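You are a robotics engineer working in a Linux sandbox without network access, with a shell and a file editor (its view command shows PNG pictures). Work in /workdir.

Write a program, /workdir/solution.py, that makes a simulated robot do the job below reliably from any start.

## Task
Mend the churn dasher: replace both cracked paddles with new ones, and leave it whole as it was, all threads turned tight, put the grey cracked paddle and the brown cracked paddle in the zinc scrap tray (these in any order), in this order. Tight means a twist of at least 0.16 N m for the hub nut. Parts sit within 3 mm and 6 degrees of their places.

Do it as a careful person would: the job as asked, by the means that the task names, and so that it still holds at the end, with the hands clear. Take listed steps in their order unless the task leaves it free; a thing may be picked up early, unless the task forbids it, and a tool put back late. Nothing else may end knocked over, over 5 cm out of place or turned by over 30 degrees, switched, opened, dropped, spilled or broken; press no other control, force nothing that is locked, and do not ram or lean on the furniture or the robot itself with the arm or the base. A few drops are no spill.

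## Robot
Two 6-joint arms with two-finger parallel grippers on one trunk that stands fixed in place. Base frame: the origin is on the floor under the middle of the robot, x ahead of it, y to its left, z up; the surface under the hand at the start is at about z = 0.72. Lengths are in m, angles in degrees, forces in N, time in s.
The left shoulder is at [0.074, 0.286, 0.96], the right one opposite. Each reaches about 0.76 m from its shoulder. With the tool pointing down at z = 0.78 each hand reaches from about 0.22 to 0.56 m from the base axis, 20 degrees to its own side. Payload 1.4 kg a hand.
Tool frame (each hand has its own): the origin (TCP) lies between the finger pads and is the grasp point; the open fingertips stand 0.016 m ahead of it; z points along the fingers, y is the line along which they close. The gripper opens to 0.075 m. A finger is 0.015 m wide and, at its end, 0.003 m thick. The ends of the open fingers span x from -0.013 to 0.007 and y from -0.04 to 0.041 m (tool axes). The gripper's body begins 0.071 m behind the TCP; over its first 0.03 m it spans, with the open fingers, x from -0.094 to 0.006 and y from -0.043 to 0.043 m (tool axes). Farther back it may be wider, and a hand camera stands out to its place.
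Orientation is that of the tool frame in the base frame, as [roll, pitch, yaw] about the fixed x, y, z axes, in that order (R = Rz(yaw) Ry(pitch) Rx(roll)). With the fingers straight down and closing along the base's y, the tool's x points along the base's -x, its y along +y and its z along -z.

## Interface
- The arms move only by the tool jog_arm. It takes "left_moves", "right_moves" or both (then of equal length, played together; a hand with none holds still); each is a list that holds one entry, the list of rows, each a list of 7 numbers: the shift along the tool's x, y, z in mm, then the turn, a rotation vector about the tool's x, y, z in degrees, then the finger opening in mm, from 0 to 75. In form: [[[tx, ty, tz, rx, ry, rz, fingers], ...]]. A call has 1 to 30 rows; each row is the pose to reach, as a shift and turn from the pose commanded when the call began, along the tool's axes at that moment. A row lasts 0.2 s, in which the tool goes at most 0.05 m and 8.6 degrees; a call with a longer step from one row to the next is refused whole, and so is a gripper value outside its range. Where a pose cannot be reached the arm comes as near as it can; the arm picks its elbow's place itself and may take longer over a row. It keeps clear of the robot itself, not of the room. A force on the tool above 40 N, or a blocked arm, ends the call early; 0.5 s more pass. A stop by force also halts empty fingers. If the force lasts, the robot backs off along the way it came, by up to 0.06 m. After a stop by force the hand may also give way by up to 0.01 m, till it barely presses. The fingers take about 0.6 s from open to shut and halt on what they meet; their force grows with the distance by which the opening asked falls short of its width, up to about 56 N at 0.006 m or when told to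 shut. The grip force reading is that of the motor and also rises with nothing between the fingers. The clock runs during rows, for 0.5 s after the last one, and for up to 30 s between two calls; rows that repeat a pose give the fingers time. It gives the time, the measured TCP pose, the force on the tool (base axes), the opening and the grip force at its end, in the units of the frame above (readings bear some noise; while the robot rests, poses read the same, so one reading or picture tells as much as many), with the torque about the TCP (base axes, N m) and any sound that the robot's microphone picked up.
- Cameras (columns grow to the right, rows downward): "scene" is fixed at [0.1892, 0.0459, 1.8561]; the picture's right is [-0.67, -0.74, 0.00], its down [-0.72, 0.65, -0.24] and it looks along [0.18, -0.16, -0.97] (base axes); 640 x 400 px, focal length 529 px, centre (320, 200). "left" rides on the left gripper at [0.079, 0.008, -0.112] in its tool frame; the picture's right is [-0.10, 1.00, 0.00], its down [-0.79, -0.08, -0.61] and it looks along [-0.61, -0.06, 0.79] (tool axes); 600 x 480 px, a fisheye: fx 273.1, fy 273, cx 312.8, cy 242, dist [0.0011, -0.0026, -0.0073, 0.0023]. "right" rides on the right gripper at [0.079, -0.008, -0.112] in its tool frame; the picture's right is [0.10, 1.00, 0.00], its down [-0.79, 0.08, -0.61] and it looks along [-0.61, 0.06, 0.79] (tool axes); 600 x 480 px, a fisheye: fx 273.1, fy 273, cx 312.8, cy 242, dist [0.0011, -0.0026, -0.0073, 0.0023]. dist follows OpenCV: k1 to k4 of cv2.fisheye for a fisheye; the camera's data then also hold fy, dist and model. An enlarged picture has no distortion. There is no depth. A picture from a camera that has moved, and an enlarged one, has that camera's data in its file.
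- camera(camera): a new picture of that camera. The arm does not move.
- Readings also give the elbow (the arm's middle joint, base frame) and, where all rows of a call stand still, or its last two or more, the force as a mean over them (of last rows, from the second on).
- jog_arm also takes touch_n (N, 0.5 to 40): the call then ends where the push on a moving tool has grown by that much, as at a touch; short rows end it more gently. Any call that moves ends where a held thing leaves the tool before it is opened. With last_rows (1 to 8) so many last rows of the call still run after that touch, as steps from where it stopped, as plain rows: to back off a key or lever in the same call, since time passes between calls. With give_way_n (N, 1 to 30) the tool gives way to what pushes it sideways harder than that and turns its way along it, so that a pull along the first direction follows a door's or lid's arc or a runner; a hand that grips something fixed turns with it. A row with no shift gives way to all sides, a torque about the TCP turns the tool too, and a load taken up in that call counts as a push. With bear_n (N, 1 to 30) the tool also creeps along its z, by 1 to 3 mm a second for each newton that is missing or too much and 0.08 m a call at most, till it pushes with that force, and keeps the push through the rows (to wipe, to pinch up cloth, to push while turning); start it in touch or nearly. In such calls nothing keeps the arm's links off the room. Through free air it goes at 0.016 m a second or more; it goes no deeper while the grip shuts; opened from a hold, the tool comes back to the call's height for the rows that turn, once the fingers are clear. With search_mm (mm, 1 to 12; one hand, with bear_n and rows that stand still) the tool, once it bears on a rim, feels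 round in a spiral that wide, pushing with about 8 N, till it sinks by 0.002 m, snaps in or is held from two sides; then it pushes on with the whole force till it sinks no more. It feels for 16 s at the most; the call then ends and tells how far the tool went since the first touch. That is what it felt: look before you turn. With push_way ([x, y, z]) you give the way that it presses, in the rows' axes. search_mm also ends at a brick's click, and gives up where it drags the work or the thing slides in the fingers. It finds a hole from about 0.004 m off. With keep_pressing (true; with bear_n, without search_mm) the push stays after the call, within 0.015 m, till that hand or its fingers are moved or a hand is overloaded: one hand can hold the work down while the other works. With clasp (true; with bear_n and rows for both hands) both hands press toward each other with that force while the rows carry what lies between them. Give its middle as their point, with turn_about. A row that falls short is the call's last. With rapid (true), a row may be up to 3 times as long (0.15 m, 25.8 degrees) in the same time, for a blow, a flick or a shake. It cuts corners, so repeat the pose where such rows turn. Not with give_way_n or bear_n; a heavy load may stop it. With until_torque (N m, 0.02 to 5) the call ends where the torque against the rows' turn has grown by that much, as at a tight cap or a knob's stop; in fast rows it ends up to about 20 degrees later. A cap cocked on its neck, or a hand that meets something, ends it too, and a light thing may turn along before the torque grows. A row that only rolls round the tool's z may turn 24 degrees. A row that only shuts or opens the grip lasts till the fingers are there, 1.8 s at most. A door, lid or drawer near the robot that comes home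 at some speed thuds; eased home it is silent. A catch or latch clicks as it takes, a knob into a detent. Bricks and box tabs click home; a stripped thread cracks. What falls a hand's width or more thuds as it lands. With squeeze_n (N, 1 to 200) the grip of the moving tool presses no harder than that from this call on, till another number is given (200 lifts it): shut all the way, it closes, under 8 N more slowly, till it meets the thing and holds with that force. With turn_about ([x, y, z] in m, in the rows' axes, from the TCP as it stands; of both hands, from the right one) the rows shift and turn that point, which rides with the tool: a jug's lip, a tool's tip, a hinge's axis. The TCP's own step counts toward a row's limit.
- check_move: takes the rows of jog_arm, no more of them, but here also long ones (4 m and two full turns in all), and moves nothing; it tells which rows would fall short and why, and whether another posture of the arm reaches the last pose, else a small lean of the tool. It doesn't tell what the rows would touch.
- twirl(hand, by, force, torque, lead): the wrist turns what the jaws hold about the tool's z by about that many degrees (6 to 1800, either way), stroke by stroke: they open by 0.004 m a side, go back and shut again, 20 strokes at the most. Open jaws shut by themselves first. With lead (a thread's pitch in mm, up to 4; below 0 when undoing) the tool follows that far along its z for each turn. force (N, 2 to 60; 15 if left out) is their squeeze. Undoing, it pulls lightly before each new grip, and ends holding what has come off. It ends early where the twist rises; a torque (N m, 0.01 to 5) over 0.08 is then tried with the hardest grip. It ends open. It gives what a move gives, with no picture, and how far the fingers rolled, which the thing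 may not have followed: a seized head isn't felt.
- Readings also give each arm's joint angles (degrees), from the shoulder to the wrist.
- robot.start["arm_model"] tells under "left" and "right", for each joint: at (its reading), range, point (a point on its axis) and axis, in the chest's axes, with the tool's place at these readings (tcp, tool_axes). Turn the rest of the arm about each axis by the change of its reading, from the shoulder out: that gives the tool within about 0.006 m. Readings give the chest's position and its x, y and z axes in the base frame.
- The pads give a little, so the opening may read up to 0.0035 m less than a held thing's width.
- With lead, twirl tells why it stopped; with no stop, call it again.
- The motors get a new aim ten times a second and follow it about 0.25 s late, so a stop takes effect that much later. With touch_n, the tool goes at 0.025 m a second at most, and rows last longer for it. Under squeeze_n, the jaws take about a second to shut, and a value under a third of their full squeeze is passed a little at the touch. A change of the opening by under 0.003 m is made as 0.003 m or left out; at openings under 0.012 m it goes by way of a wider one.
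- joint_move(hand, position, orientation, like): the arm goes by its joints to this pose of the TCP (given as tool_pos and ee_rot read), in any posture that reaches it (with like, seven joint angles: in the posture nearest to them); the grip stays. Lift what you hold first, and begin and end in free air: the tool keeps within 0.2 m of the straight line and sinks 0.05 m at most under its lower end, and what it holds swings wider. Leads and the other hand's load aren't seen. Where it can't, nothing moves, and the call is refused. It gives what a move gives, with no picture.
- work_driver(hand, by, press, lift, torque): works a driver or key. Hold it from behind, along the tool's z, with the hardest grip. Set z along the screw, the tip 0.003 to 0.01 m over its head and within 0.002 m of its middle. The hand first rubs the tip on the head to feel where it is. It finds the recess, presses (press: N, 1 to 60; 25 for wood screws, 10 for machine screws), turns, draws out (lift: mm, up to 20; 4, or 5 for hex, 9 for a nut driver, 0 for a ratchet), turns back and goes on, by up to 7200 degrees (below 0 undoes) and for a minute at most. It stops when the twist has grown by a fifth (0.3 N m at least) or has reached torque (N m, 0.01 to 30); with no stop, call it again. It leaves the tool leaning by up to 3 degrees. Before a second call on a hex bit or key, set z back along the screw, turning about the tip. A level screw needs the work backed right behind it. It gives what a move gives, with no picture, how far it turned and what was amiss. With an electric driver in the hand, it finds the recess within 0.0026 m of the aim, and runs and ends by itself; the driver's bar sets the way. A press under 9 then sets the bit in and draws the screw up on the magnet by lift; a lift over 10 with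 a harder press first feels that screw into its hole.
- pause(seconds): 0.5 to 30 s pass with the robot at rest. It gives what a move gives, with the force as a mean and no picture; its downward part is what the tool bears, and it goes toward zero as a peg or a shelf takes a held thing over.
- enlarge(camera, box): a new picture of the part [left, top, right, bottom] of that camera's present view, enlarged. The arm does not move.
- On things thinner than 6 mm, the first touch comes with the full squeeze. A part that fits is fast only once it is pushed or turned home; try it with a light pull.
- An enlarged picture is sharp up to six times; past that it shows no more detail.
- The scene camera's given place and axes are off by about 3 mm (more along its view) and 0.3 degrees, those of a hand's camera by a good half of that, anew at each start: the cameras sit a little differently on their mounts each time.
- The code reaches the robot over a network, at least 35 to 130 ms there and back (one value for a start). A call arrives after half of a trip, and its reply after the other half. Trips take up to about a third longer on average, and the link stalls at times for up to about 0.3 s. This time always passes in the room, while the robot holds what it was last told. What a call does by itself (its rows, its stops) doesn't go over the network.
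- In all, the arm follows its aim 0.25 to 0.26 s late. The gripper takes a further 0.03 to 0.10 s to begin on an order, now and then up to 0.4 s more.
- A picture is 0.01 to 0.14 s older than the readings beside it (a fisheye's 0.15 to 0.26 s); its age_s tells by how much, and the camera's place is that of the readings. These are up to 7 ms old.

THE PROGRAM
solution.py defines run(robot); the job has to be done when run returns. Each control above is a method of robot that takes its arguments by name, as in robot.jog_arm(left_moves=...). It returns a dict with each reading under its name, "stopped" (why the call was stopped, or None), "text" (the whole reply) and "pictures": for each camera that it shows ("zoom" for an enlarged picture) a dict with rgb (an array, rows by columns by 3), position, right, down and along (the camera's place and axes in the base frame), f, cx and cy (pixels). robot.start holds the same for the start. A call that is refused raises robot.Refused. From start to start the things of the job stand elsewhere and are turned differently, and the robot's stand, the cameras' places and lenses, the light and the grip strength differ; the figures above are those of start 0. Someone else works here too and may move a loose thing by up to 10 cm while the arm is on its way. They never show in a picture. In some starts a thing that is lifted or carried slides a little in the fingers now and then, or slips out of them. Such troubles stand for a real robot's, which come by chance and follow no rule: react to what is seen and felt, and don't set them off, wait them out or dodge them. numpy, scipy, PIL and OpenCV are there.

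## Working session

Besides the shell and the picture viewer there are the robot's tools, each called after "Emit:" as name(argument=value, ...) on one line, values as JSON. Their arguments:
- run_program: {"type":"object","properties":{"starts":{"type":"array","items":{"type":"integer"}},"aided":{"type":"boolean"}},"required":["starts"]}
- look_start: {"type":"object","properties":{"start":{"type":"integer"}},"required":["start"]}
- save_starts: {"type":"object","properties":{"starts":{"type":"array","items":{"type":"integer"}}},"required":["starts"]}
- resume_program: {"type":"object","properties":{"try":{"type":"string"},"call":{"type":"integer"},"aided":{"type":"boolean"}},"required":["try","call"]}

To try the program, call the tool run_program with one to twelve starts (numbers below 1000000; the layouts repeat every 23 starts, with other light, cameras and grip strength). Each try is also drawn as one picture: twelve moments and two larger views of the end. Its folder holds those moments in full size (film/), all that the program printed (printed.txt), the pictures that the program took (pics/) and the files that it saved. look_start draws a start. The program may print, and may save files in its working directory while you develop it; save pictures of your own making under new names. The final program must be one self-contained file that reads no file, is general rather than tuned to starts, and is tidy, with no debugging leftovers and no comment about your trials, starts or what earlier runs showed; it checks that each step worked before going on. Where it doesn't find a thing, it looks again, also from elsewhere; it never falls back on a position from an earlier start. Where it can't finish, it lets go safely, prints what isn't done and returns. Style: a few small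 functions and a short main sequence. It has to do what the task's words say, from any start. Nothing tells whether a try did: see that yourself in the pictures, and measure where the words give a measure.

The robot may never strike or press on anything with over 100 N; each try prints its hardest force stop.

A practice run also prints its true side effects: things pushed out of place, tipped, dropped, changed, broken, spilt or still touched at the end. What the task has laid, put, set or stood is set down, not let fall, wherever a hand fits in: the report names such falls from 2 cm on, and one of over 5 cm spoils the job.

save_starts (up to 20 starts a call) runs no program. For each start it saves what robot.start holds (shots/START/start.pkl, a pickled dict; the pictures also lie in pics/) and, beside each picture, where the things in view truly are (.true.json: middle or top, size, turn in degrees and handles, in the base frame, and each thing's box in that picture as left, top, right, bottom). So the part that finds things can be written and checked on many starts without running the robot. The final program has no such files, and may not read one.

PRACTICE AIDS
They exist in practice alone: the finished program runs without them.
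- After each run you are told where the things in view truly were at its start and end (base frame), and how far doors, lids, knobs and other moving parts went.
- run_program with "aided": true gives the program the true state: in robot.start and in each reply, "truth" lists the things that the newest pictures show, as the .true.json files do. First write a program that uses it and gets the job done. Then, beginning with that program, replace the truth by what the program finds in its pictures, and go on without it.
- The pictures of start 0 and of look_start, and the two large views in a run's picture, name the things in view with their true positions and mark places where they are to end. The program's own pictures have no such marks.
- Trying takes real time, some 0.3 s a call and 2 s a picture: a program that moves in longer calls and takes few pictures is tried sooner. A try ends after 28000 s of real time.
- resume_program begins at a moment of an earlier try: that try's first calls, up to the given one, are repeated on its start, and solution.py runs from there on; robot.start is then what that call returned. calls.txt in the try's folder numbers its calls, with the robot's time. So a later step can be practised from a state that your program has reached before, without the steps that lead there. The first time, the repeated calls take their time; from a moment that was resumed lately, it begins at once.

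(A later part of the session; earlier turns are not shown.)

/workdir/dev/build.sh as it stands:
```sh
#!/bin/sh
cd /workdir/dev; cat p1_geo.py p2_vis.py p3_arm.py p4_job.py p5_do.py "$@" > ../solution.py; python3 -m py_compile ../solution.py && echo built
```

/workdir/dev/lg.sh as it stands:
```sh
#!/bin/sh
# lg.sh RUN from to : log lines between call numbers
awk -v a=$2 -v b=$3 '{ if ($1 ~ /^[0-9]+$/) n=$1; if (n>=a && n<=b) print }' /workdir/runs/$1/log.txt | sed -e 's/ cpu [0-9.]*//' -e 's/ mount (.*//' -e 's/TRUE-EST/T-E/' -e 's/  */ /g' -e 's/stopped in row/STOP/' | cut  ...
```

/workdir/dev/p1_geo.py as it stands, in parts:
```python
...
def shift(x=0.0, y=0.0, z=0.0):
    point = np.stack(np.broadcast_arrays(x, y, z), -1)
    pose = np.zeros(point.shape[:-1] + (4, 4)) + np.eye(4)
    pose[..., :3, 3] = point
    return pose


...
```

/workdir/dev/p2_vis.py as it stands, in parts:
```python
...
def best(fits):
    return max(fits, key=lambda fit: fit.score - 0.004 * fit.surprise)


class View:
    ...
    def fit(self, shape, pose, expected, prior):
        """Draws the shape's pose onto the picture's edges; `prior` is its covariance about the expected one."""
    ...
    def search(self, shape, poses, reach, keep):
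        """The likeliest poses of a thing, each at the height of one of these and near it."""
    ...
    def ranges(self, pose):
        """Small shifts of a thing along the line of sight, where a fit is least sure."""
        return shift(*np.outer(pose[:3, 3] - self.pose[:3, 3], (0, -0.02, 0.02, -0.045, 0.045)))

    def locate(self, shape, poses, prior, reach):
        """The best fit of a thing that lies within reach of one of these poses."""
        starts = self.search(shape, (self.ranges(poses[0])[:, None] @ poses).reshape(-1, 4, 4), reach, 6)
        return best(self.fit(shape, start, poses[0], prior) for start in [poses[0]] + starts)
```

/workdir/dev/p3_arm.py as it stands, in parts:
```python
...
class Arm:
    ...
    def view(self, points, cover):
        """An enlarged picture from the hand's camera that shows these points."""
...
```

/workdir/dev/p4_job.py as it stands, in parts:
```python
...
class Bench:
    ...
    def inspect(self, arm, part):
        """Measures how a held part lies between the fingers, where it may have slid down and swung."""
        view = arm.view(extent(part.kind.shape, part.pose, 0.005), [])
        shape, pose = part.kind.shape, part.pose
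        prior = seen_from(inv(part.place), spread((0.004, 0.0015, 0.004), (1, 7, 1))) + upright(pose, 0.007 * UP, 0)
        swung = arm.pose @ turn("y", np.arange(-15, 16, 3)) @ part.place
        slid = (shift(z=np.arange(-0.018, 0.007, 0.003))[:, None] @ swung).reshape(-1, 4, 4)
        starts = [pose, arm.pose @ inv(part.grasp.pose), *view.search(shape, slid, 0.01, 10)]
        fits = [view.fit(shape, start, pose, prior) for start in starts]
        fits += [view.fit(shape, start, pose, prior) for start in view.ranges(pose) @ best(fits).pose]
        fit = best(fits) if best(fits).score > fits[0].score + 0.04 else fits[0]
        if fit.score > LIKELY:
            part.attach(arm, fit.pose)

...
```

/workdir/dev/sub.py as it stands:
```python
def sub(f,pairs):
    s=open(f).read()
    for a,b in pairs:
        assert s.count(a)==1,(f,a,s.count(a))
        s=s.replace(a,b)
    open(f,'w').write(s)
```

```bash
cd /workdir/dev; grep -n 'scrap' ../runs/022_start209/log.txt | grep -v '^[0-9]*:[0-9]' | cut -c1-150; sh lg.sh 022_start209 305 400 175 | grep -v withdraw
```

```text
3:  FIND scrap tray  #5 [0.61 0.59 0.57] n128 d(-2.9 0.5 -0.0|-0.4 -0.2 -4.3) #6 [0.64 0.56 0.54] n112 d(3.7 -0.9 -0.1|0.4 0.1 1.2)   cpu 1.1 [483.6 -
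281:===== scrap 1 at call 319
295:  LOOK scrap tray  #336 [0.61 0.58 0.29] n75 d(3.9 -3.5 -1.6|-0.2 -0.0 -0.4)   cpu 0.2 
303:===== scrap 0 at call 344
316:  LOOK scrap tray  #360 [0.62 0.59 0.57] n77 d(5.1 -0.0 1.3|0.9 0.4 0.8)   cpu 0.2 
305 557.8 r move<descend<reach_nut<tighten<scr 3 [507.1 -329.1 918.5|-179.9 11.5 176.4] err (0.5 0.7 2.0|-0.0 0.1 -0.0) q [53.] F [ 2. -1. 1.] Mz 0.03 op 59.7 
306 558.7 r move<descend<reach_nut<tighten<scr 1 [507.2 -331.1 917.8|179.9 11.5 176.0] err (0.6 -1.3 1.3|0.2 0.0 -0.3) q [53.] F [3. 0. 0.] Mz -0.03 op 59.7 
307 559.9 r move<descend<reach_nut<tighten<scr 3 [506.4 -328.6 899.0|-179.9 11.7 176.3] err (-0.2 1.2 0.5|-0.0 -0.1 -0.0) q [58.] F [1. 0. 1.] Mz -0.03 op 59.7 
308 561.1 r move<descend<reach_nut<tighten<scr 3 [505.3 -332.4 880.2|-179.7 11.9 176.2] err (-1.3 -2.6 -0.3|-0.2 -0.3 -0.2) q [62.] F [1. 1. 1.] Mz -0.01 op 59.7 
309 562.0 r move<descend<reach_nut<tighten<scr 1 [504.1 -329.5 878.0|179.9 11.1 176.4] err (-2.5 0.3 -2.5|0.2 0.5 0.1) q [61.] F [1. 0. 0.] Mz -0.04 op 59.7 
310 563.0 r fingers<tighten<screw_on_nut 1 [505.0 -329.9 878.4|180.0 11.1 176.6] err (-1.6 -0.1 -2.1|0.1 0.5 0.2) q [61.] F [-0. -1. -0.] Mz -0.05 op 30.7 
311 564.0 r tighten<screw_on_nut 2 [504.7 -330.1 878.3|-180.0 11.0 173.3] err (-0.2 -0.4 -0.1|-0.0 0.1 1.7) q [61.] F [-2. 2. 0.] Mz 0.24 op 30.7 
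312 565.0 r tighten<screw_on_nut 2 [504.7 -330.0 878.3|-179.9 11.0 171.3] err (-0.3 -0.3 -0.1|-0.1 0.1 2.7) q [61.] F [-5. 1. -0.] Mz 0.36 op 30.7 
313 566.1 r tighten<screw_on_nut 2 [505.5 -329.9 878.7|-180.0 11.1 167.8] err (0.5 -0.3 0.3|-0.0 0.0 2.2) q [60.] F [0. 0. 0.] Mz 0.28 op 30.6 
314 567.1 r tighten<screw_on_nut 2 [506.4 -329.9 878.6|-179.9 11.5 163.8] err (1.4 -0.5 0.3|-0.2 -0.4 1.2) q [61.] F [ 5. -0. 1.] Mz 0.20 op 30.1 
315 568.1 r tighten<screw_on_nut 2 [506.2 -329.5 878.3|-179.8 11.5 161.2] err (1.1 -0.2 -0.1|-0.3 -0.4 1.6) q [61.] F [-6. -0. -1.] Mz 0.35 op 29.8 
316 569.2 r tighten<screw_on_nut 2 [506.2 -329.9 878.2|-179.8 11.5 159.6] err (1.1 -0.6 -0.2|-0.4 -0.3 3.0) q [61.] F [-5. -0. -0.] Mz 0.52 op 29.8 
317 570.2 r fingers<tighten<screw_on_nut 1 [505.9 -328.3 878.8|179.8 11.1 157.0] err (0.8 1.0 0.5|0.1 -0.1 0.5) q [60.] F [-3. 0. -1.] Mz 0.06 op 59.7 
318 571.4 r back_off<tighten<screw_on_nut 3 [504.8 -328.5 908.7|179.8 11.2 156.9] err (-1.1 -0.2 -0.1|0.0 -0.1 -0.0) q [56.] F [-1. 0. -3.] Mz 0.03 op 59.7 
319 572.6 r back_off<tighten<screw_on_nut 3 [503.7 -327.6 939.6|179.7 11.3 156.8] err (1.3 -0.8 1.1|0.1 -0.3 -0.1) q [50.] F [-1. 1. -2.] Mz 0.00 op 59.7 
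===== scrap 1 at call 319
321 580.0 l travel<pick<scrap 14 [284.9 163.1 842.7|176.7 -61.9 -117.1] err (-0.5 -1.9 -0.7|0.3 1.1 -0.2) q [97.] F [-2. 1. 1.] Mz 0.00 op 75.0 
 LOOK brown paddle #323 [0.75 0.47 0.31] n264 d(-0.1 -5.9 0.6|-1.1 0.6 -0.4) 
324 582.9 l move<descend<pick<scrap 3 [276.8 145.1 829.1|178.5 -63.0 -118.7] err (0.0 0.8 -1.3|0.2 0.3 0.2) q [99.] F [1. 0. 1.] Mz -0.02 op 75.0 
325 583.9 l move<descend<pick<scrap 2 [279.5 143.9 811.6|179.1 -62.8 -119.4] err (2.7 -0.5 -0.7|0.2 -0.0 -0.0) q [98.] F [-1. 1. 1.] Mz -0.02 op 75.0 
326 584.7 l move<descend<pick<scrap 1 [274.2 144.9 811.6|179.0 -63.2 -119.6] err (-2.5 0.5 -0.8|-0.2 0.2 -0.3) q [99.] F [ 1. -0. -2.] Mz -0.01 op 75.0 
327 585.8 l move<descend<pick<scrap 2 [279.4 144.6 795.3|-179.6 -62.6 -120.4] err (2.6 0.2 0.9|0.1 -0.6 0.1) q [97.] F [-1. 0. 2.] Mz -0.08 op 75.0 
328 586.6 l move<descend<pick<scrap 1 [274.3 144.3 794.2|178.3 -63.0 -118.6] err (-2.5 -0.1 -0.2|0.1 0.4 0.1) q [98.] F [1. 2. 0.] Mz -0.04 op 75.0 
329 588.1 l fingers<pick<scrap 1 [272.7 144.4 794.3|177.5 -63.4 -117.8] err (-4.1 0.0 -0.1|-0.0 1.0 0.2) q [98.] F [-0. 0. 1.] Mz -0.08 op 64.3 
330 590.0 l pick<scrap 6 [272.9 144.5 844.1|177.9 -63.3 -118.1] err (0.1 0.1 -0.2|-0.0 -0.2 0.0) q [101.] F [ 2. 1. -2.] Mz 0.01 op 64.3 
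 INSPECT brown paddle #332 [0.69 0.41 0.36] n252 d(0.4 -0.6 -0.4|-0.6 -0.5 0.2) 
333 595.3 l travel<set_down<scrap 14 [467.0 -70.5 791.0|176.9 28.1 155.8] err (-0.2 -1.3 4.7|-0.5 -0.1 -0.4) q [48.] F [-2. 1. 2.] Mz 0.01 op 64.3 
 INSPECT brown paddle #335 [0.78 0.43 0.39] n252 d(0.0 -0.0 -0.0|-0.0 0.0 -0.0) 
 LOOK scrap tray #336 [0.61 0.58 0.29] n75 d(3.9 -3.5 -1.6|-0.2 -0.0 -0.4) 
337 598.7 l move<set_down<scrap 3 [471.3 -72.1 766.9|176.3 27.7 155.4] err (-0.2 0.5 0.6|0.1 0.0 -0.2) q [46.] F [-4. 4. -1.] Mz -0.04 op 64.3 
338 600.7 l set_down<scrap 7 [473.7 -75.3 743.9|176.5 28.3 155.4] err (2.2 -2.7 14.6|-0.3 -0.5 -0.2) q [46.] F [-3. 3. 5.] Mz -0.07 op 64.3 
339 601.6 l release<set_down<scrap 1 [474.2 -74.9 744.7|176.5 28.4 155.4] err (0.5 0.5 0.8|-0.0 -0.1 0.0) q [46.] F [-2. 2. 3.] Mz -0.02 op 64.3 
340 602.8 l fingers<release<set_down<scrap 1 [476.1 -74.1 745.6|176.4 28.6 155.6] err (2.4 1.2 1.7|-0.1 -0.3 0.2) q [46.] F [0. 0. 2.] Mz -0.04 op 75.0 
341 604.0 l back_off<release<set_down<scrap 3 [476.3 -73.8 771.4|176.2 28.2 155.6] err (0.2 0.3 -4.2|0.3 0.4 0.1) q [43.] F [ 1. -2. -2.] Mz -0.02 op 75.0 
342 605.3 l back_off<release<set_down<scrap 3 [466.6 -70.3 798.4|176.2 28.3 155.9] err (-0.2 1.1 -4.7|0.3 0.2 0.4) q [47.] F [ 4. -3. -0.] Mz 0.00 op 75.0 
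 LOOK brown paddle #344 [0.73 0.32 0.13] n264 d(1.1 -1.0 1.6|-0.1 0.2 -0.1) 
===== scrap 0 at call 344
346 615.4 r travel<pick<scrap 7 [325.3 -440.8 844.3|-179.0 -50.1 58.9] err (-2.6 -2.0 -4.9|0.4 0.2 -0.4) q [97.] F [-0. -0. 2.] Mz 0.06 op 74.7 
 LOOK grey paddle #348 [0.76 0.38 0.25] n263 d(-3.5 2.6 0.3|0.9 -0.1 -0.6) 
349 618.3 r move<descend<pick<scrap 3 [331.6 -420.8 830.8|-178.3 -50.4 58.5] err (-0.2 2.5 -1.7|0.0 0.4 0.4) q [101.] F [ 0. -1. 0.] Mz 0.06 op 74.7 
350 619.2 r move<descend<pick<scrap 1 [332.1 -424.0 832.3|-179.3 -50.5 58.9] err (0.3 -0.7 -0.3|-0.2 -0.2 -0.1) q [101.] F [ 1. -2. -2.] Mz 0.02 op 74.7 
351 620.3 r move<descend<pick<scrap 2 [331.6 -424.9 815.1|-179.8 -50.6 59.5] err (-0.3 -1.6 0.5|-0.4 -0.5 0.2) q [100.] F [0. 1. 1.] Mz 0.00 op 74.7 
352 621.5 r move<descend<pick<scrap 3 [332.8 -423.0 797.2|-178.8 -50.6 58.3] err (1.0 0.2 0.6|0.1 0.1 -0.2) q [100.] F [-1. 1. 2.] Mz 0.05 op 74.7 
353 623.0 r fingers<pick<scrap 1 [333.2 -424.3 797.1|-178.7 -50.7 58.2] err (1.3 -1.0 0.5|0.2 0.1 -0.2) q [100.] F [-1. 2. 0.] Mz 0.00 op 64.3 
354 624.9 r pick<scrap 6 [335.3 -419.7 848.1|-178.3 -50.6 58.4] err (2.2 4.6 1.0|0.0 0.3 0.4) q [100.] F [-1. 2. -1.] Mz -0.07 op 64.3 
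 INSPECT grey paddle #356 [0.71 0.58 0.43] n251 d(0.0 0.1 0.4|0.3 0.2 0.3) 
357 631.9 r travel<set_down<scrap 21 [428.9 -144.4 783.8|176.6 39.7 155.5] err (-6.5 4.4 -1.1|-0.2 0.6 0.8) q [111.] F [-1. -1. 1.] Mz -0.01 op 64.5 
 INSPECT grey paddle #359 [0.73 0.57 0.51] n251 d(0.2 -0.4 -0.3|0.1 0.8 -0.5) 
 LOOK scrap tray #360 [0.62 0.59 0.57] n77 d(5.1 -0.0 1.3|0.9 0.4 0.8) 
361 635.7 r move<set_down<scrap 3 [438.2 -150.2 764.7|175.4 40.2 155.4] err (-2.2 -0.7 -1.6|0.3 0.5 0.3) q [112.] F [-2. -2. 1.] Mz 0.01 op 64.5 
362 637.6 r set_down<scrap 6 [450.1 -149.5 743.8|175.7 43.7 154.7] err (9.7 0.1 14.4|-1.5 -2.6 -0.6) q [111.] F [-4. -1. 8.] Mz -0.05 op 64.5 
363 638.4 r release<set_down<scrap 1 [452.2 -149.2 745.9|175.2 44.4 154.4] err (2.0 0.3 2.1|0.0 -0.7 -0.0) q [111.] F [-0. -1. -1.] Mz 0.00 op 64.5 
364 639.4 r fingers<release<set_down<scrap 1 [452.8 -148.9 745.6|174.7 44.1 154.0] err (2.7 0.6 1.9|0.5 -0.6 -0.1) q [111.] F [-3. -2. 4.] Mz -0.03 op 75.0 
365 640.6 r back_off<release<set_down<scrap 3 [454.7 -147.3 778.8|174.1 44.3 153.4] err (1.9 1.5 3.1|0.3 -0.3 -0.1) q [111.] F [ 0. -1. -2.] Mz 0.01 op 75.0 
366 641.9 r back_off<release<set_down<scrap 3 [439.9 -142.8 801.8|174.2 44.4 153.3] err (0.4 1.7 1.8|0.2 -0.4 -0.3) q [112.] F [ 3. 2. -0.] Mz 0.02 op 75.0 
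 LOOK grey paddle #368 [0.51 0.44 0.36] n257 d(3.1 2.0 2.3|0.6 0.5 -0.6) 
```

```bash
cd /workdir/runs; for d in 018_* 019_* 020_* 021_* 022_*; do echo "$d: $(grep -h '^!' $d/printed.txt | cut -c1-70 | tr '\n' ';' | cut -c1-330) $(grep -h -E '^(Stopped|The dasher|abort)' $d/printed.txt | cut -c1-25)"; done
```

```text
018_start100:  The dasher is mended and 
018_start101:  The dasher is mended and 
018_start102: ! 270 411 the new paddle does not go in; The dasher is mended and 
018_start103:  The dasher is mended and 
018_start105:  The dasher is mended and 
018_start107: ! 195 319 the fingers missed the new paddle;! 203 328 the fingers missed the new paddle;! 218 342 the fingers missed the new paddle;! 226 351 the fingers missed the new paddle; aborted
018_start111:  The dasher is mended and 
018_start120:  The dasher is mended and 
018_start122:  The dasher is mended and 
018_start129: ! 135 245 a part slipped out of the right hand;! 351 592 the brown paddle is not where it was; The dasher is mended and 
018_start135:  The dasher is mended and 
018_start51:  The dasher is mended and 
019_start107:  
020_start102:  The dasher is mended and 
020_start107:  The dasher is mended and 
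020_start200: ! 75 160 a part slipped out of the right hand; The dasher is mended and 
020_start201:  The dasher is mended and 
020_start202:  The dasher is mended and 
020_start203:  The dasher is mended and 
020_start204: ! 103 203 a part slipped out of the right hand; The dasher is mended and 
020_start205:  The dasher is mended and 
020_start206: ! 97 183 the fingers lost the nut;! 114 207 the fingers lost the nut;! 135 239 the fingers lost the nut;! 155 274 the fingers lost the nut;! 171 298 the fingers lost the nut;! 189 324 the fingers lost the nut;! 206 348 the fingers lost the nut;! 223 372 the fingers lost the nut;! 240 396 the fingers lost the nut; aborted
020_start207:  The dasher is mended and 
020_start208: ! 195 328 a part slipped out of the left hand;! 266 434 a part slipped out of the right hand; The dasher is mended and 
020_start51: ! 96 191 a part slipped out of the right hand;! 181 331 the grey paddle is nowhere to be seen;! 268 478 the grey paddle is nowhere to be seen;! 354 612 the grey paddle is nowhere to be seen;! 441 751 the grey paddle is nowhere to be seen;! 528 875 the grey paddle is nowhere to be seen;! 615 1025 the grey paddle is nowhere to be  aborted
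021_start103:  aborted
021_start206:  aborted
021_start48:  aborted
022_start206: ! 358 617 the fingers missed the brown paddle; The dasher is mended and 
022_start209:  The dasher is mended and 
022_start210:  The dasher is mended and 
022_start211: ! 190 309 the new paddle does not go in;! 229 364 the new paddle does not go in; The dasher is mended and 
022_start212:  The dasher is mended and 
022_start213:  The dasher is mended and 
022_start214:  The dasher is mended and 
022_start215:  The dasher is mended and 
022_start216:  The dasher is mended and 
022_start217:  The dasher is mended and 
022_start218: ! 22 43 the dasher is not where it was;! 30 59 the dasher is not where it was; The dasher is mended and 
022_start51: ! 93 181 a part slipped out of the right hand; The dasher is mended and 
```

```bash
cd /workdir/runs; ls -d 0* | wc -l; for f in */log.txt; do awk -v f=${f%/log.txt} '/^=====/{step=$2" "$3} /^!!!.*slipped/{print f, step, "|", prev} {prev=substr($0,1,120)}' $f; done; grep -l slipped */printed.txt | tr '\n' ' '
```

```text
97
013_start0 take_off_nut at |   INSPECT hub nut  #59 [0.49] n105 d(0.2 -0.3 -0.5|-0.4 -0.1 -0.2)  TRUE-EST [-0. -1.  1.] yaw -73.0/-91 tilt 0/1 cpu 0.
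013_start11 take_out 1 |   INSPECT brown paddle  #126 [0.65 0.47 0.46] n193 d(-0.0 -0.1 0.4|0.3 0.4 -0.0)  TRUE-EST [-4. -2. -0.] yaw 135.0/136 t
013_start13 take_off_nut at |   INSPECT hub nut  #84 [0.48] n104 d(-0.6 -0.3 0.1|-0.0 0.1 -0.0)  TRUE-EST [-1. -1.  1.] yaw -98.0/-114 tilt 0/0 cpu 0.
015_start48 fit_new 0 |   INSPECT new paddle  #138 [0.68 0.58 0.48] n167 d(-0.0 -0.3 0.1|-0.5 0.1 -0.2)   cpu 0.3 
018_start129 take_out 1 |   INSPECT brown paddle  #133 [0.68 0.62 0.54] n197 d(-0.4 0.5 0.7|-0.2 0.2 -0.5)   cpu 0.6 
020_start200 take_off_nut at | 73 158.8 r move<set_down<take_off_nut 4 [269.6 -280.3 760.2|-179.9 8.0 -90.3] err (-0.9 -1.2 -1.1|0.1 -0.1 -0.3) q [132.
020_start204 take_off_nut at |   INSPECT hub nut  #101 [0.46 0.45 0.44] n107 d(0.5 -1.2 -2.3|-0.7 0.0 0.0)   cpu 0.4 
020_start208 fit_new 1 |   INSPECT new paddle  #193 [0.74 0.73 0.53] n172 d(0.5 -1.2 -1.8|0.6 0.3 0.0)   cpu 0.5 
020_start208 screw_on_nut at |   INSPECT hub nut  #264 [0.52] n105 d(-0.1 -1.2 -0.2|-0.4 -0.2 0.0)   cpu 0.4 
020_start51 take_out 0 |   INSPECT grey paddle  #94 [0.6  0.51 0.48] n193 d(0.1 -0.1 0.1|-0.1 0.1 0.1)   cpu 0.7 
022_start51 take_out 0 |   INSPECT grey paddle  #91 [0.66 0.53 0.51] n185 d(0.0 -0.0 -0.1|0.1 0.3 1.0)   cpu 0.5 
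013_start0/printed.txt 013_start11/printed.txt 013_start13/printed.txt 015_start48/printed.txt 018_start129/printed.txt 020_start200/printed.txt 020_start204/printed.txt 020_start208/printed.txt 020_start51/printed.txt 022_start51/printed.txt 
```

```bash
cd /workdir/dev; cat > /tmp/e.py <<'EOF'
from sub import sub
sub('p2_vis.py',[('''    def locate(self, shape, poses, prior, reach):
        """The best fit of a thing that lies within reach of one of these poses."""
        starts = self.search(shape, (self.ranges(poses[0])[:, None] @ poses).reshape(-1, 4, 4), reach, 6)
        return best(self.fit(shape, start, poses[0], prior) for start in [poses[0]] + starts)
''','''    def fits(self, shape, starts, prior):
        """A fit from each start, the first being the expected pose, and from the best of them at other ranges."""
        fits = [self.fit(shape, start, starts[0], prior) for start in starts]
        others = self.ranges(starts[0])[1:] @ best(fits).pose
        return fits + [self.fit(shape, start, starts[0], prior) for start in others]

    def locate(self, shape, poses, prior, reach):
        """The best fit of a thing that lies within reach of one of these poses."""
        starts = self.search(shape, (self.ranges(poses[0])[:, None] @ poses).reshape(-1, 4, 4), reach, 6)
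        return best(self.fits(shape, [poses[0], *starts], prior))
''')])
sub('p4_job.py',[('(1, 7, 1)))','(1, 2, 1)))'),
('''        starts = [pose, arm.pose @ inv(part.grasp.pose), *view.search(shape, slid, 0.01, 10)]
        fits = [view.fit(shape, start, pose, prior) for start in starts]
        fits += [view.fit(shape, start, pose, prior) for start in view.ranges(pose) @ best(fits).pose]
''','''        starts = [*shift(z=(0, -0.003, -0.006, -0.009)) @ pose, arm.pose @ inv(part.grasp.pose)]
        fits = view.fits(shape, starts + view.search(shape, slid, 0.01, 10), prior)
''')])
EOF
cp /tmp/e.py e8.py; python3 e8.py; ./build.sh rec.py; awk 'length>120{print FILENAME": "FNR}' p*.py; OMP_NUM_THREADS=1 timeout 500 python3 mock.py 0 5 2>&1 | tail -5
```

```text
built
probe.py: 12
0  t 511 calls 237 pics 67 cpu 8.8 clear 9(overlook) link 75 margin 6 huR7 crR8 crR8 neL9 neR8 neL9 neR8 huR9 crR4 crR9 crL2 
5  t 485 calls 223 pics 63 cpu 12.4 clear 9(overlook) link 73 margin 6 huR7 crR8 crR9 neL9 neR8 neL9 neR8 huR9 crR4 crR7^ 
```

Emit:
run_program(starts=[219,220,221,222,223,224,225,226,227,228,229,230])

```text
start 219: the program ran to its end; ended at 605 s after 362 calls; force stops 0; side effects: none; picture: runs/023_start219/film.png
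truly, at the start (base frame, m): paddle middle [0.422, 0.362, 0.777], turned 2.0 degrees; paddle middle [0.487, -0.212, 0.809], turned -45.0 degrees; paddle middle [0.487, -0.148, 0.809], turned 45.0 degrees; paddle middle [0.424, 0.302, 0.777], turned 2.0 degrees; hub nut middle [0.455, -0.18, 0.866], turned -90.0 degrees; cracked paddle middle [0.423, -0.212, 0.809], turned -135.0 degrees; cracked paddle middle [0.423, -0.148, 0.809], turned 135.0 degrees; scrap tray top [0.408, 0.068, 0.724], turned -19.0 degrees; zinc scrap tray middle [0.408, 0.068, 0.735], turned -19.0 degrees; paddle rest middle [0.423, 0.332, 0.737], turned -88.0 degrees; dasher hub middle [0.455, -0.18, 0.795], turned -90.0 degrees
truly, at the end (base frame, m): paddle middle [0.424, -0.148, 0.809], turned 135.0 degrees; paddle middle [0.487, -0.212, 0.809], turned -45.0 degrees; paddle middle [0.487, -0.148, 0.809], turned 45.0 degrees; paddle middle [0.423, -0.212, 0.809], turned -135.0 degrees; hub nut middle [0.455, -0.18, 0.865], turned 65.0 degrees; cracked paddle middle [0.451, 0.054, 0.73], turned -35.0 degrees; cracked paddle middle [0.371, 0.085, 0.73], turned -19.0 degrees; scrap tray top [0.408, 0.068, 0.724], turned -19.0 degrees; paddle rest middle [0.423, 0.332, 0.737], turned -88.0 degrees; dasher hub middle [0.455, -0.18, 0.795], turned -90.0 degrees
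The dasher is mended and the cracked paddles lie in the tray.
calls 363 t 604.9

start 220: the program ran to its end; ended at 681 s after 395 calls; force stops 0; side effects: none; picture: runs/023_start220/film.png
truly, at the start (base frame, m): paddle middle [0.387, 0.255, 0.777], turned -8.0 degrees; paddle middle [0.537, -0.162, 0.809], turned -45.0 degrees; paddle middle [0.537, -0.098, 0.809], turned 45.0 degrees; paddle middle [0.378, 0.196, 0.777], turned -8.0 degrees; hub nut middle [0.505, -0.13, 0.866], turned -90.0 degrees; cracked paddle middle [0.473, -0.162, 0.809], turned -135.0 degrees; cracked paddle middle [0.473, -0.098, 0.809], turned 135.0 degrees; scrap tray top [0.636, 0.095, 0.724], turned 179.0 degrees; paddle rest middle [0.382, 0.226, 0.737], turned -98.0 degrees; dasher hub middle [0.505, -0.13, 0.795], turned -90.0 degrees; zinc scrap tray middle [0.636, 0.095, 0.735], turned 179.0 degrees
truly, at the end (base frame, m): paddle middle [0.474, -0.098, 0.809], turned 135.0 degrees; paddle middle [0.537, -0.162, 0.809], turned -45.0 degrees; paddle middle [0.537, -0.099, 0.809], turned 45.0 degrees; paddle middle [0.473, -0.162, 0.809], turned -135.0 degrees; hub nut middle [0.505, -0.13, 0.865], turned 152.0 degrees; cracked paddle middle [0.609, 0.084, 0.743], turned 89.0 degrees; cracked paddle middle [0.618, 0.099, 0.73], turned 119.0 degrees; scrap tray top [0.636, 0.095, 0.724], turned 179.0 degrees; paddle rest middle [0.382, 0.226, 0.737], turned -98.0 degrees
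The dasher is mended and the cracked paddles lie in the tray.
calls 396 t 681.1

start 221: the program ran to its end; ended at 644 s after 396 calls; force stops 0; side effects: none; picture: runs/023_start221/film.png
truly, at the start (base frame, m): paddle middle [0.593, 0.275, 0.777], turned 23.0 degrees; paddle middle [0.537, -0.212, 0.809], turned -45.0 degrees; paddle middle [0.537, -0.148, 0.809], turned 45.0 degrees; paddle middle [0.617, 0.22, 0.777], turned 23.0 degrees; hub nut middle [0.505, -0.18, 0.866], turned -90.0 degrees; cracked paddle middle [0.473, -0.212, 0.809], turned -135.0 degrees; cracked paddle middle [0.473, -0.148, 0.809], turned 135.0 degrees; scrap tray top [0.482, 0.058, 0.724], turned 4.0 degrees
truly, at the end (base frame, m): paddle middle [0.474, -0.148, 0.809], turned 135.0 degrees; paddle middle [0.537, -0.212, 0.809], turned -45.0 degrees; paddle middle [0.537, -0.148, 0.809], turned 45.0 degrees; paddle middle [0.473, -0.212, 0.809], turned -135.0 degrees; hub nut middle [0.505, -0.18, 0.865], turned 83.0 degrees; cracked paddle middle [0.513, 0.071, 0.73], turned -175.0 degrees; cracked paddle middle [0.437, 0.066, 0.73], turned 16.0 degrees; scrap tray top [0.484, 0.059, 0.724], turned 4.0 degrees
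The dasher is mended and the cracked paddles lie in the tray.
calls 397 t 644.3

start 222: the program ran to its end; ended at 618 s after 373 calls; force stops 0; side effects: none; picture: runs/023_start222/film.png
truly, at the start (base frame, m): paddle middle [0.388, 0.266, 0.777], turned -23.0 degrees; paddle middle [0.537, -0.162, 0.809], turned -45.0 degrees; paddle middle [0.537, -0.098, 0.809], turned 45.0 degrees; paddle middle [0.364, 0.211, 0.777], turned -23.0 degrees; hub nut middle [0.505, -0.13, 0.866], turned -90.0 degrees; cracked paddle middle [0.473, -0.162, 0.809], turned -135.0 degrees; cracked paddle middle [0.473, -0.098, 0.809], turned 135.0 degrees; scrap tray top [0.641, 0.08, 0.724], turned -128.0 degrees; paddle rest middle [0.376, 0.238, 0.737], turned -113.0 degrees; dasher hub middle [0.505, -0.13, 0.795], turned -90.0 degrees; zinc scrap tray middle [0.641, 0.08, 0.735], turned -128.0 degrees
truly, at the end (base frame, m): paddle middle [0.473, -0.098, 0.809], turned 135.0 degrees; paddle middle [0.537, -0.162, 0.809], turned -45.0 degrees; paddle middle [0.537, -0.098, 0.809], turned 45.0 degrees; paddle middle [0.473, -0.161, 0.809], turned -135.0 degrees; hub nut middle [0.505, -0.13, 0.866], turned -172.0 degrees; cracked paddle middle [0.339, -0.105, 0.765], turned 150.0 degrees; cracked paddle middle [0.737, 0.392, 0.753], turned 19.0 degrees; scrap tray top [0.641, 0.08, 0.724], turned -128.0 degrees; dasher hub middle [0.505, -0.13, 0.795], turned -90.0 degrees; zinc scrap tray middle [0.641, 0.08, 0.735], turned -128.0 degrees; paddle rest middle [0.376, 0.238, 0.737], turned -113.0 degrees
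! 134 236 a part slipped out of the left hand
! 254 403 the fingers missed the hub nut
! 260 412 the hub nut is not where it was
! 374 618 no hand can move the brown paddle to its place
! 374 618 no hand can move the brown paddle to its place
! 374 618 no hand can move the brown paddle to its place
! 374 618 no hand can move the brown paddle to its place
! 374 618 no hand can move the brown paddle to its place
! 374 618 no hand can move the brown paddle to its place
! 374 618 no hand can move the brown paddle to its place
! 374 618 no hand can move the brown paddle to its place
! 374 618 no hand can move the brown paddle to its place
! 374 618 no hand can move the brown paddle to its place
! 374 618 no hand can move the brown paddle to its place
! 374 618 no hand can move the brown paddle to its place
! 374 618 no hand can move the brown paddle to its place
Stopped, as no hand can move the brown paddle to its place. Not done: put the brown paddle in the tray; put the grey paddle in the tray
aborted
calls 374 t 618.0

start 223: the program ran to its end; ended at 1186 s after 627 calls; force stops 0; side effects: none; picture: runs/023_start223/film.png
truly, at the start (base frame, m): paddle middle [0.371, 0.248, 0.777], turned -30.0 degrees; paddle middle [0.487, -0.312, 0.809], turned -45.0 degrees; paddle middle [0.487, -0.248, 0.809], turned 45.0 degrees; paddle middle [0.341, 0.196, 0.777], turned -30.0 degrees; hub nut middle [0.455, -0.28, 0.866], turned -90.0 degrees; cracked paddle middle [0.423, -0.312, 0.809], turned -135.0 degrees; cracked paddle middle [0.423, -0.248, 0.809], turned 135.0 degrees; scrap tray top [0.352, -0.076, 0.724], turned -20.0 degrees; paddle rest middle [0.356, 0.222, 0.737], turned -120.0 degrees; dasher hub middle [0.455, -0.28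, 0.795], turned -90.0 degrees
truly, at the end (base frame, m): paddle middle [0.423, -0.248, 0.809], turned 135.0 degrees; paddle middle [0.488, -0.311, 0.809], turned -41.0 degrees; paddle middle [0.487, -0.248, 0.809], turned 45.0 degrees; paddle middle [0.423, -0.312, 0.809], turned -134.0 degrees; hub nut middle [0.455, -0.28, 0.865], turned -83.0 degrees; cracked paddle middle [0.315, -0.061, 0.73], turned -21.0 degrees; cracked paddle middle [0.376, -0.137, 0.747], turned 159.0 degrees; scrap tray top [0.352, -0.076, 0.724], turned -20.0 degrees; zinc scrap tray middle [0.352, -0.076, 0.735], turned -20.0 degrees; dasher hub middle [0.455, -0.28, 0.795], turned -90.0 degrees; paddle rest middle [0.355, 0.222, 0.737], turned -120.0 degrees; green t-shirt middle [0.411, 0.825, 0.722], its own corners (two of the hem, then the upper outer ends) [[0.18, 0.992, 0.722], [0.18, 0.659, 0.722], [0.526, 0.573, 0.723], [0.526, 1.077, 0.723]], the middle of its top edge [0.614, 0.825, 0.722], 100% lying open
! 110 202 a part slipped out of the right hand
! 330 559 the brown paddle is not where it was
! 382 676 the brown paddle is not where it was
! 467 849 the grey paddle is not where it was
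! 554 1014 the grey paddle is nowhere to be seen
! 610 1140 the grey paddle is not where it was
! 628 1180 no hand can move the grey paddle to its place
! 628 1180 no hand can move the grey paddle to its place
! 628 1180 no hand can move the grey paddle to its place
! 628 1180 no hand can move the grey paddle to its place
! 628 1180 no hand can move the grey paddle to its place
! 628 1180 no hand can move the grey paddle to its place
! 628 1180 no hand can move the grey paddle to its place
! 628 1180 no hand can move the grey paddle to its place
! 628 1180 no hand can move the grey paddle to its place
! 628 1180 no hand can move the grey paddle to its place
Stopped, as no hand can move the grey paddle to its place. Not done: put the grey paddle in the tray
aborted
calls 628 t 1179.7

start 224: the program ran to its end; ended at 732 s after 425 calls; force stops 0; side effects: none; picture: runs/023_start224/film.png
truly, at the start (base frame, m): paddle middle [0.557, 0.184, 0.777], turned -19.0 degrees; paddle middle [0.587, -0.362, 0.809], turned -45.0 degrees; paddle middle [0.587, -0.298, 0.809], turned 45.0 degrees; paddle middle [0.537, 0.128, 0.777], turned -19.0 degrees; hub nut middle [0.555, -0.33, 0.866], turned -90.0 degrees; cracked paddle middle [0.523, -0.362, 0.809], turned -135.0 degrees; cracked paddle middle [0.523, -0.298, 0.809], turned 135.0 degrees; scrap tray top [0.484, -0.095, 0.724], turned -160.0 degrees; dasher hub middle [0.555, -0.33, 0.795], turned -90.0 degrees; zinc scrap tray middle [0.484, -0.095, 0.735], turned -160.0 degrees; paddle rest middle [0.547, 0.156, 0.737], turned -109.0 degrees
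truly, at the end (base frame, m): paddle middle [0.438, -0.102, 0.73], turned -160.0 degrees; paddle middle [0.587, -0.362, 0.809], turned -45.0 degrees; paddle middle [0.587, -0.298, 0.809], turned 45.0 degrees; paddle middle [0.523, -0.362, 0.809], turned -135.0 degrees; hub nut middle [0.555, -0.33, 0.866], turned -88.0 degrees; cracked paddle middle [0.524, -0.298, 0.809], turned 135.0 degrees; cracked paddle middle [0.522, -0.092, 0.73], turned -159.0 degrees; scrap tray top [0.483, -0.095, 0.724], turned -160.0 degrees; dasher hub middle [0.555, -0.33, 0.795], turned -90.0 degrees
! 203 339 a part slipped out of the left hand
! 367 629 the grey paddle is not where it was
The dasher is mended and the cracked paddles lie in the tray.
calls 426 t 731.7

start 225: the program ran to its end; ended at 593 s after 367 calls; force stops 0; side effects: none; picture: runs/023_start225/film.png
truly, at the start (base frame, m): paddle middle [0.458, 0.239, 0.777], turned 24.0 degrees; paddle middle [0.537, -0.312, 0.809], turned -45.0 degrees; paddle middle [0.537, -0.248, 0.809], turned 45.0 degrees; paddle middle [0.483, 0.185, 0.777], turned 24.0 degrees; hub nut middle [0.505, -0.28, 0.866], turned -90.0 degrees; cracked paddle middle [0.473, -0.312, 0.809], turned -135.0 degrees; cracked paddle middle [0.473, -0.248, 0.809], turned 135.0 degrees; scrap tray top [0.494, -0.006, 0.724], turned 104.0 degrees; paddle rest middle [0.47, 0.212, 0.737], turned -66.0 degrees; dasher hub middle [0.505, -0.28, 0.795], turned -90.0 degrees
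truly, at the end (base frame, m): paddle middle [0.474, -0.248, 0.809], turned 135.0 degrees; paddle middle [0.536, -0.312, 0.809], turned -45.0 degrees; paddle middle [0.537, -0.248, 0.809], turned 45.0 degrees; paddle middle [0.473, -0.311, 0.809], turned -135.0 degrees; hub nut middle [0.505, -0.28, 0.866], turned 135.0 degrees; cracked paddle middle [0.514, -0.042, 0.73], turned -77.0 degrees; cracked paddle middle [0.479, 0.032, 0.73], turned -76.0 degrees; scrap tray top [0.498, -0.004, 0.724], turned 105.0 degrees; dasher hub middle [0.505, -0.28, 0.795], turned -90.0 degrees; paddle rest middle [0.47, 0.213, 0.737], turned -65.0 degrees
The dasher is mended and the cracked paddles lie in the tray.
calls 368 t 592.6

start 226: the program ran to its end; ended at 647 s after 386 calls; force stops 0; side effects: none; picture: runs/023_start226/film.png
truly, at the start (base frame, m): paddle middle [0.54, 0.298, 0.777], turned -2.0 degrees; paddle middle [0.487, -0.212, 0.809], turned -45.0 degrees; paddle middle [0.487, -0.148, 0.809], turned 45.0 degrees; paddle middle [0.538, 0.238, 0.777], turned -2.0 degrees; hub nut middle [0.455, -0.18, 0.866], turned -90.0 degrees; cracked paddle middle [0.423, -0.212, 0.809], turned -135.0 degrees; cracked paddle middle [0.423, -0.148, 0.809], turned 135.0 degrees; scrap tray top [0.513, 0.08, 0.724], turned 158.0 degrees; paddle rest middle [0.539, 0.268, 0.737], turned -92.0 degrees
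truly, at the end (base frame, m): paddle middle [0.423, -0.148, 0.809], turned 135.0 degrees; paddle middle [0.487, -0.212, 0.809], turned -45.0 degrees; paddle middle [0.487, -0.148, 0.809], turned 45.0 degrees; paddle middle [0.423, -0.212, 0.809], turned -135.0 degrees; hub nut middle [0.455, -0.18, 0.866], turned -102.0 degrees; cracked paddle middle [0.552, 0.062, 0.73], turned 143.0 degrees; cracked paddle middle [0.475, 0.109, 0.73], turned -21.0 degrees; scrap tray top [0.514, 0.08, 0.724], turned 158.0 degrees; dasher hub middle [0.455, -0.18, 0.795], turned -90.0 degrees
The dasher is mended and the cracked paddles lie in the tray.
calls 387 t 647.2

start 227: the program ran to its end; ended at 712 s after 434 calls; force stops 0; side effects: none; picture: runs/023_start227/film.png
truly, at the start (base frame, m): paddle middle [0.475, 0.321, 0.777], turned -13.0 degrees; paddle middle [0.537, -0.162, 0.809], turned -45.0 degrees; paddle middle [0.537, -0.098, 0.809], turned 45.0 degrees; paddle middle [0.461, 0.262, 0.777], turned -13.0 degrees; hub nut middle [0.505, -0.13, 0.866], turned -90.0 degrees; cracked paddle middle [0.473, -0.162, 0.809], turned -135.0 degrees; cracked paddle middle [0.473, -0.098, 0.809], turned 135.0 degrees; scrap tray top [0.501, 0.078, 0.724], turned 36.0 degrees; zinc scrap tray middle [0.501, 0.078, 0.735], turned 36.0 degrees; paddle rest middle [0.468, 0.291, 0.737], turned -103.0 degrees; dasher hub middle [0.505, -0.13, 0.795], turned -90.0 degrees
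truly, at the end (base frame, m): paddle middle [0.474, -0.098, 0.809], turned 135.0 degrees; paddle middle [0.536, -0.162, 0.809], turned -45.0 degrees; paddle middle [0.537, -0.099, 0.809], turned 45.0 degrees; paddle middle [0.473, -0.161, 0.809], turned -135.0 degrees; hub nut middle [0.505, -0.13, 0.865], turned 145.0 degrees; cracked paddle middle [0.536, 0.099, 0.73], turned 36.0 degrees; cracked paddle middle [0.469, 0.056, 0.73], turned 36.0 degrees; scrap tray top [0.51, 0.077, 0.724], turned 35.0 degrees; paddle rest middle [0.468, 0.291, 0.737], turned -103.0 degrees
! 224 366 the new paddle is not where it was
The dasher is mended and the cracked paddles lie in the tray.
calls 435 t 711.6

start 228: the program ran to its end; ended at 641 s after 389 calls; force stops 0; side effects: none; picture: runs/023_start228/film.png
truly, at the start (base frame, m): paddle middle [0.456, 0.316, 0.777], turned -1.0 degrees; paddle middle [0.487, -0.212, 0.809], turned -45.0 degrees; paddle middle [0.487, -0.148, 0.809], turned 45.0 degrees; paddle middle [0.455, 0.256, 0.777], turned -1.0 degrees; hub nut middle [0.455, -0.18, 0.866], turned -90.0 degrees; cracked paddle middle [0.423, -0.212, 0.809], turned -135.0 degrees; cracked paddle middle [0.423, -0.148, 0.809], turned 135.0 degrees; scrap tray top [0.477, 0.08, 0.724], turned -109.0 degrees; zinc scrap tray middle [0.477, 0.08, 0.735], turned -109.0 degrees; paddle rest middle [0.456, 0.286, 0.737], turned -91.0 degrees; dasher hub middle [0.455, -0.18, 0.795], turned -90.0 degrees
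truly, at the end (base frame, m): paddle middle [0.424, -0.148, 0.809], turned 135.0 degrees; paddle middle [0.487, -0.212, 0.809], turned -45.0 degrees; paddle middle [0.487, -0.148, 0.809], turned 45.0 degrees; paddle middle [0.423, -0.212, 0.809], turned -135.0 degrees; hub nut middle [0.455, -0.18, 0.865], turned -114.0 degrees; cracked paddle middle [0.487, 0.121, 0.73], turned -108.0 degrees; cracked paddle middle [0.455, 0.041, 0.73], turned 70.0 degrees; scrap tray top [0.479, 0.08, 0.724], turned -109.0 degrees; paddle rest middle [0.456, 0.286, 0.737], turned -91.0 degrees; dasher hub middle [0.455, -0.18, 0.795], turned -90.0 degrees
The dasher is mended and the cracked paddles lie in the tray.
calls 390 t 640.6

start 229: the program ran to its end; ended at 707 s after 422 calls; force stops 0; side effects: none; picture: runs/023_start229/film.png
truly, at the start (base frame, m): paddle middle [0.532, 0.409, 0.777], turned 19.0 degrees; paddle middle [0.537, -0.162, 0.809], turned -45.0 degrees; paddle middle [0.537, -0.098, 0.809], turned 45.0 degrees; paddle middle [0.552, 0.352, 0.777], turned 19.0 degrees; hub nut middle [0.505, -0.13, 0.866], turned -90.0 degrees; cracked paddle middle [0.473, -0.162, 0.809], turned -135.0 degrees; cracked paddle middle [0.473, -0.098, 0.809], turned 135.0 degrees; scrap tray top [0.47, 0.082, 0.724], turned 14.0 degrees; zinc scrap tray middle [0.47, 0.082, 0.735], turned 14.0 degrees; dasher hub middle [0.505, -0.13, 0.795], turned -90.0 degrees; paddle rest middle [0.542, 0.38, 0.737], turned -71.0 degrees
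truly, at the end (base frame, m): paddle middle [0.473, -0.098, 0.809], turned 135.0 degrees; paddle middle [0.537, -0.162, 0.809], turned -45.0 degrees; paddle middle [0.537, -0.098, 0.809], turned 45.0 degrees; paddle middle [0.473, -0.162, 0.809], turned -135.0 degrees; hub nut middle [0.505, -0.13, 0.865], turned 174.0 degrees; cracked paddle middle [0.507, 0.1, 0.73], turned -167.0 degrees; cracked paddle middle [0.429, 0.078, 0.73], turned 13.0 degrees; scrap tray top [0.471, 0.082, 0.724], turned 14.0 degrees; paddle rest middle [0.542, 0.38, 0.737], turned -71.0 degrees
The dasher is mended and the cracked paddles lie in the tray.
calls 423 t 706.5

start 230: the program ran to its end; ended at 666 s after 388 calls; force stops 0; side effects: none; picture: runs/023_start230/film.png
truly, at the start (base frame, m): paddle middle [0.385, 0.294, 0.777], turned -17.0 degrees; paddle middle [0.537, -0.262, 0.809], turned -45.0 degrees; paddle middle [0.537, -0.198, 0.809], turned 45.0 degrees; paddle middle [0.367, 0.237, 0.777], turned -17.0 degrees; hub nut middle [0.505, -0.23, 0.866], turned -90.0 degrees; cracked paddle middle [0.473, -0.262, 0.809], turned -135.0 degrees; cracked paddle middle [0.473, -0.198, 0.809], turned 135.0 degrees; scrap tray top [0.575, -0.013, 0.724], turned 56.0 degrees; paddle rest middle [0.376, 0.265, 0.737], turned -107.0 degrees; zinc scrap tray middle [0.575, -0.013, 0.735], turned 56.0 degrees; dasher hub middle [0.505, -0.23, 0.795], turned -90.0 degrees
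truly, at the end (base frame, m): paddle middle [0.474, -0.198, 0.809], turned 135.0 degrees; paddle middle [0.537, -0.262, 0.809], turned -45.0 degrees; paddle middle [0.537, -0.198, 0.809], turned 45.0 degrees; paddle middle [0.474, -0.262, 0.809], turned -135.0 degrees; hub nut middle [0.505, -0.23, 0.866], turned 146.0 degrees; cracked paddle middle [0.598, 0.021, 0.73], turned -123.0 degrees; cracked paddle middle [0.561, -0.051, 0.73], turned -125.0 degrees; scrap tray top [0.575, -0.015, 0.724], turned 56.0 degrees; paddle rest middle [0.376, 0.265, 0.737], turned -107.0 degrees; dasher hub middle [0.505, -0.23, 0.795], turned -90.0 degrees
The dasher is mended and the cracked paddles lie in the tray.
calls 389 t 665.6
```

```bash
cd /workdir/runs; for s in 222 223 224 227; do echo 023_start$s/; done | OMP_NUM_THREADS=1 xargs -P2 -I{} python3 /workdir/dev/rp.py {} > /dev/null; ls -la 023_start22[2347]/log.txt
```

```text
-rw-r--r-- 1 agent agent 48195 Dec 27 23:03 023_start222/log.txt
-rw-r--r-- 1 agent agent 63260 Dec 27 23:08 023_start223/log.txt
-rw-r--r-- 1 agent agent 52417 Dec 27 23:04 023_start224/log.txt
-rw-r--r-- 1 agent agent 55611 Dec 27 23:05 023_start227/log.txt
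sol:1326: UserWarning: Gimbal lock detected. Setting third angle to zero since it is not possible to uniquely determine all angles.
sol:1326: UserWarning: Gimbal lock detected. Setting third angle to zero since it is not possible to uniquely determine all angles.
sol:1326: UserWarning: Gimbal lock detected. Setting third angle to zero since it is not possible to uniquely determine all angles.
sol:1326: UserWarning: Gimbal lock detected. Setting third angle to zero since it is not possible to uniquely determine all angles.
```

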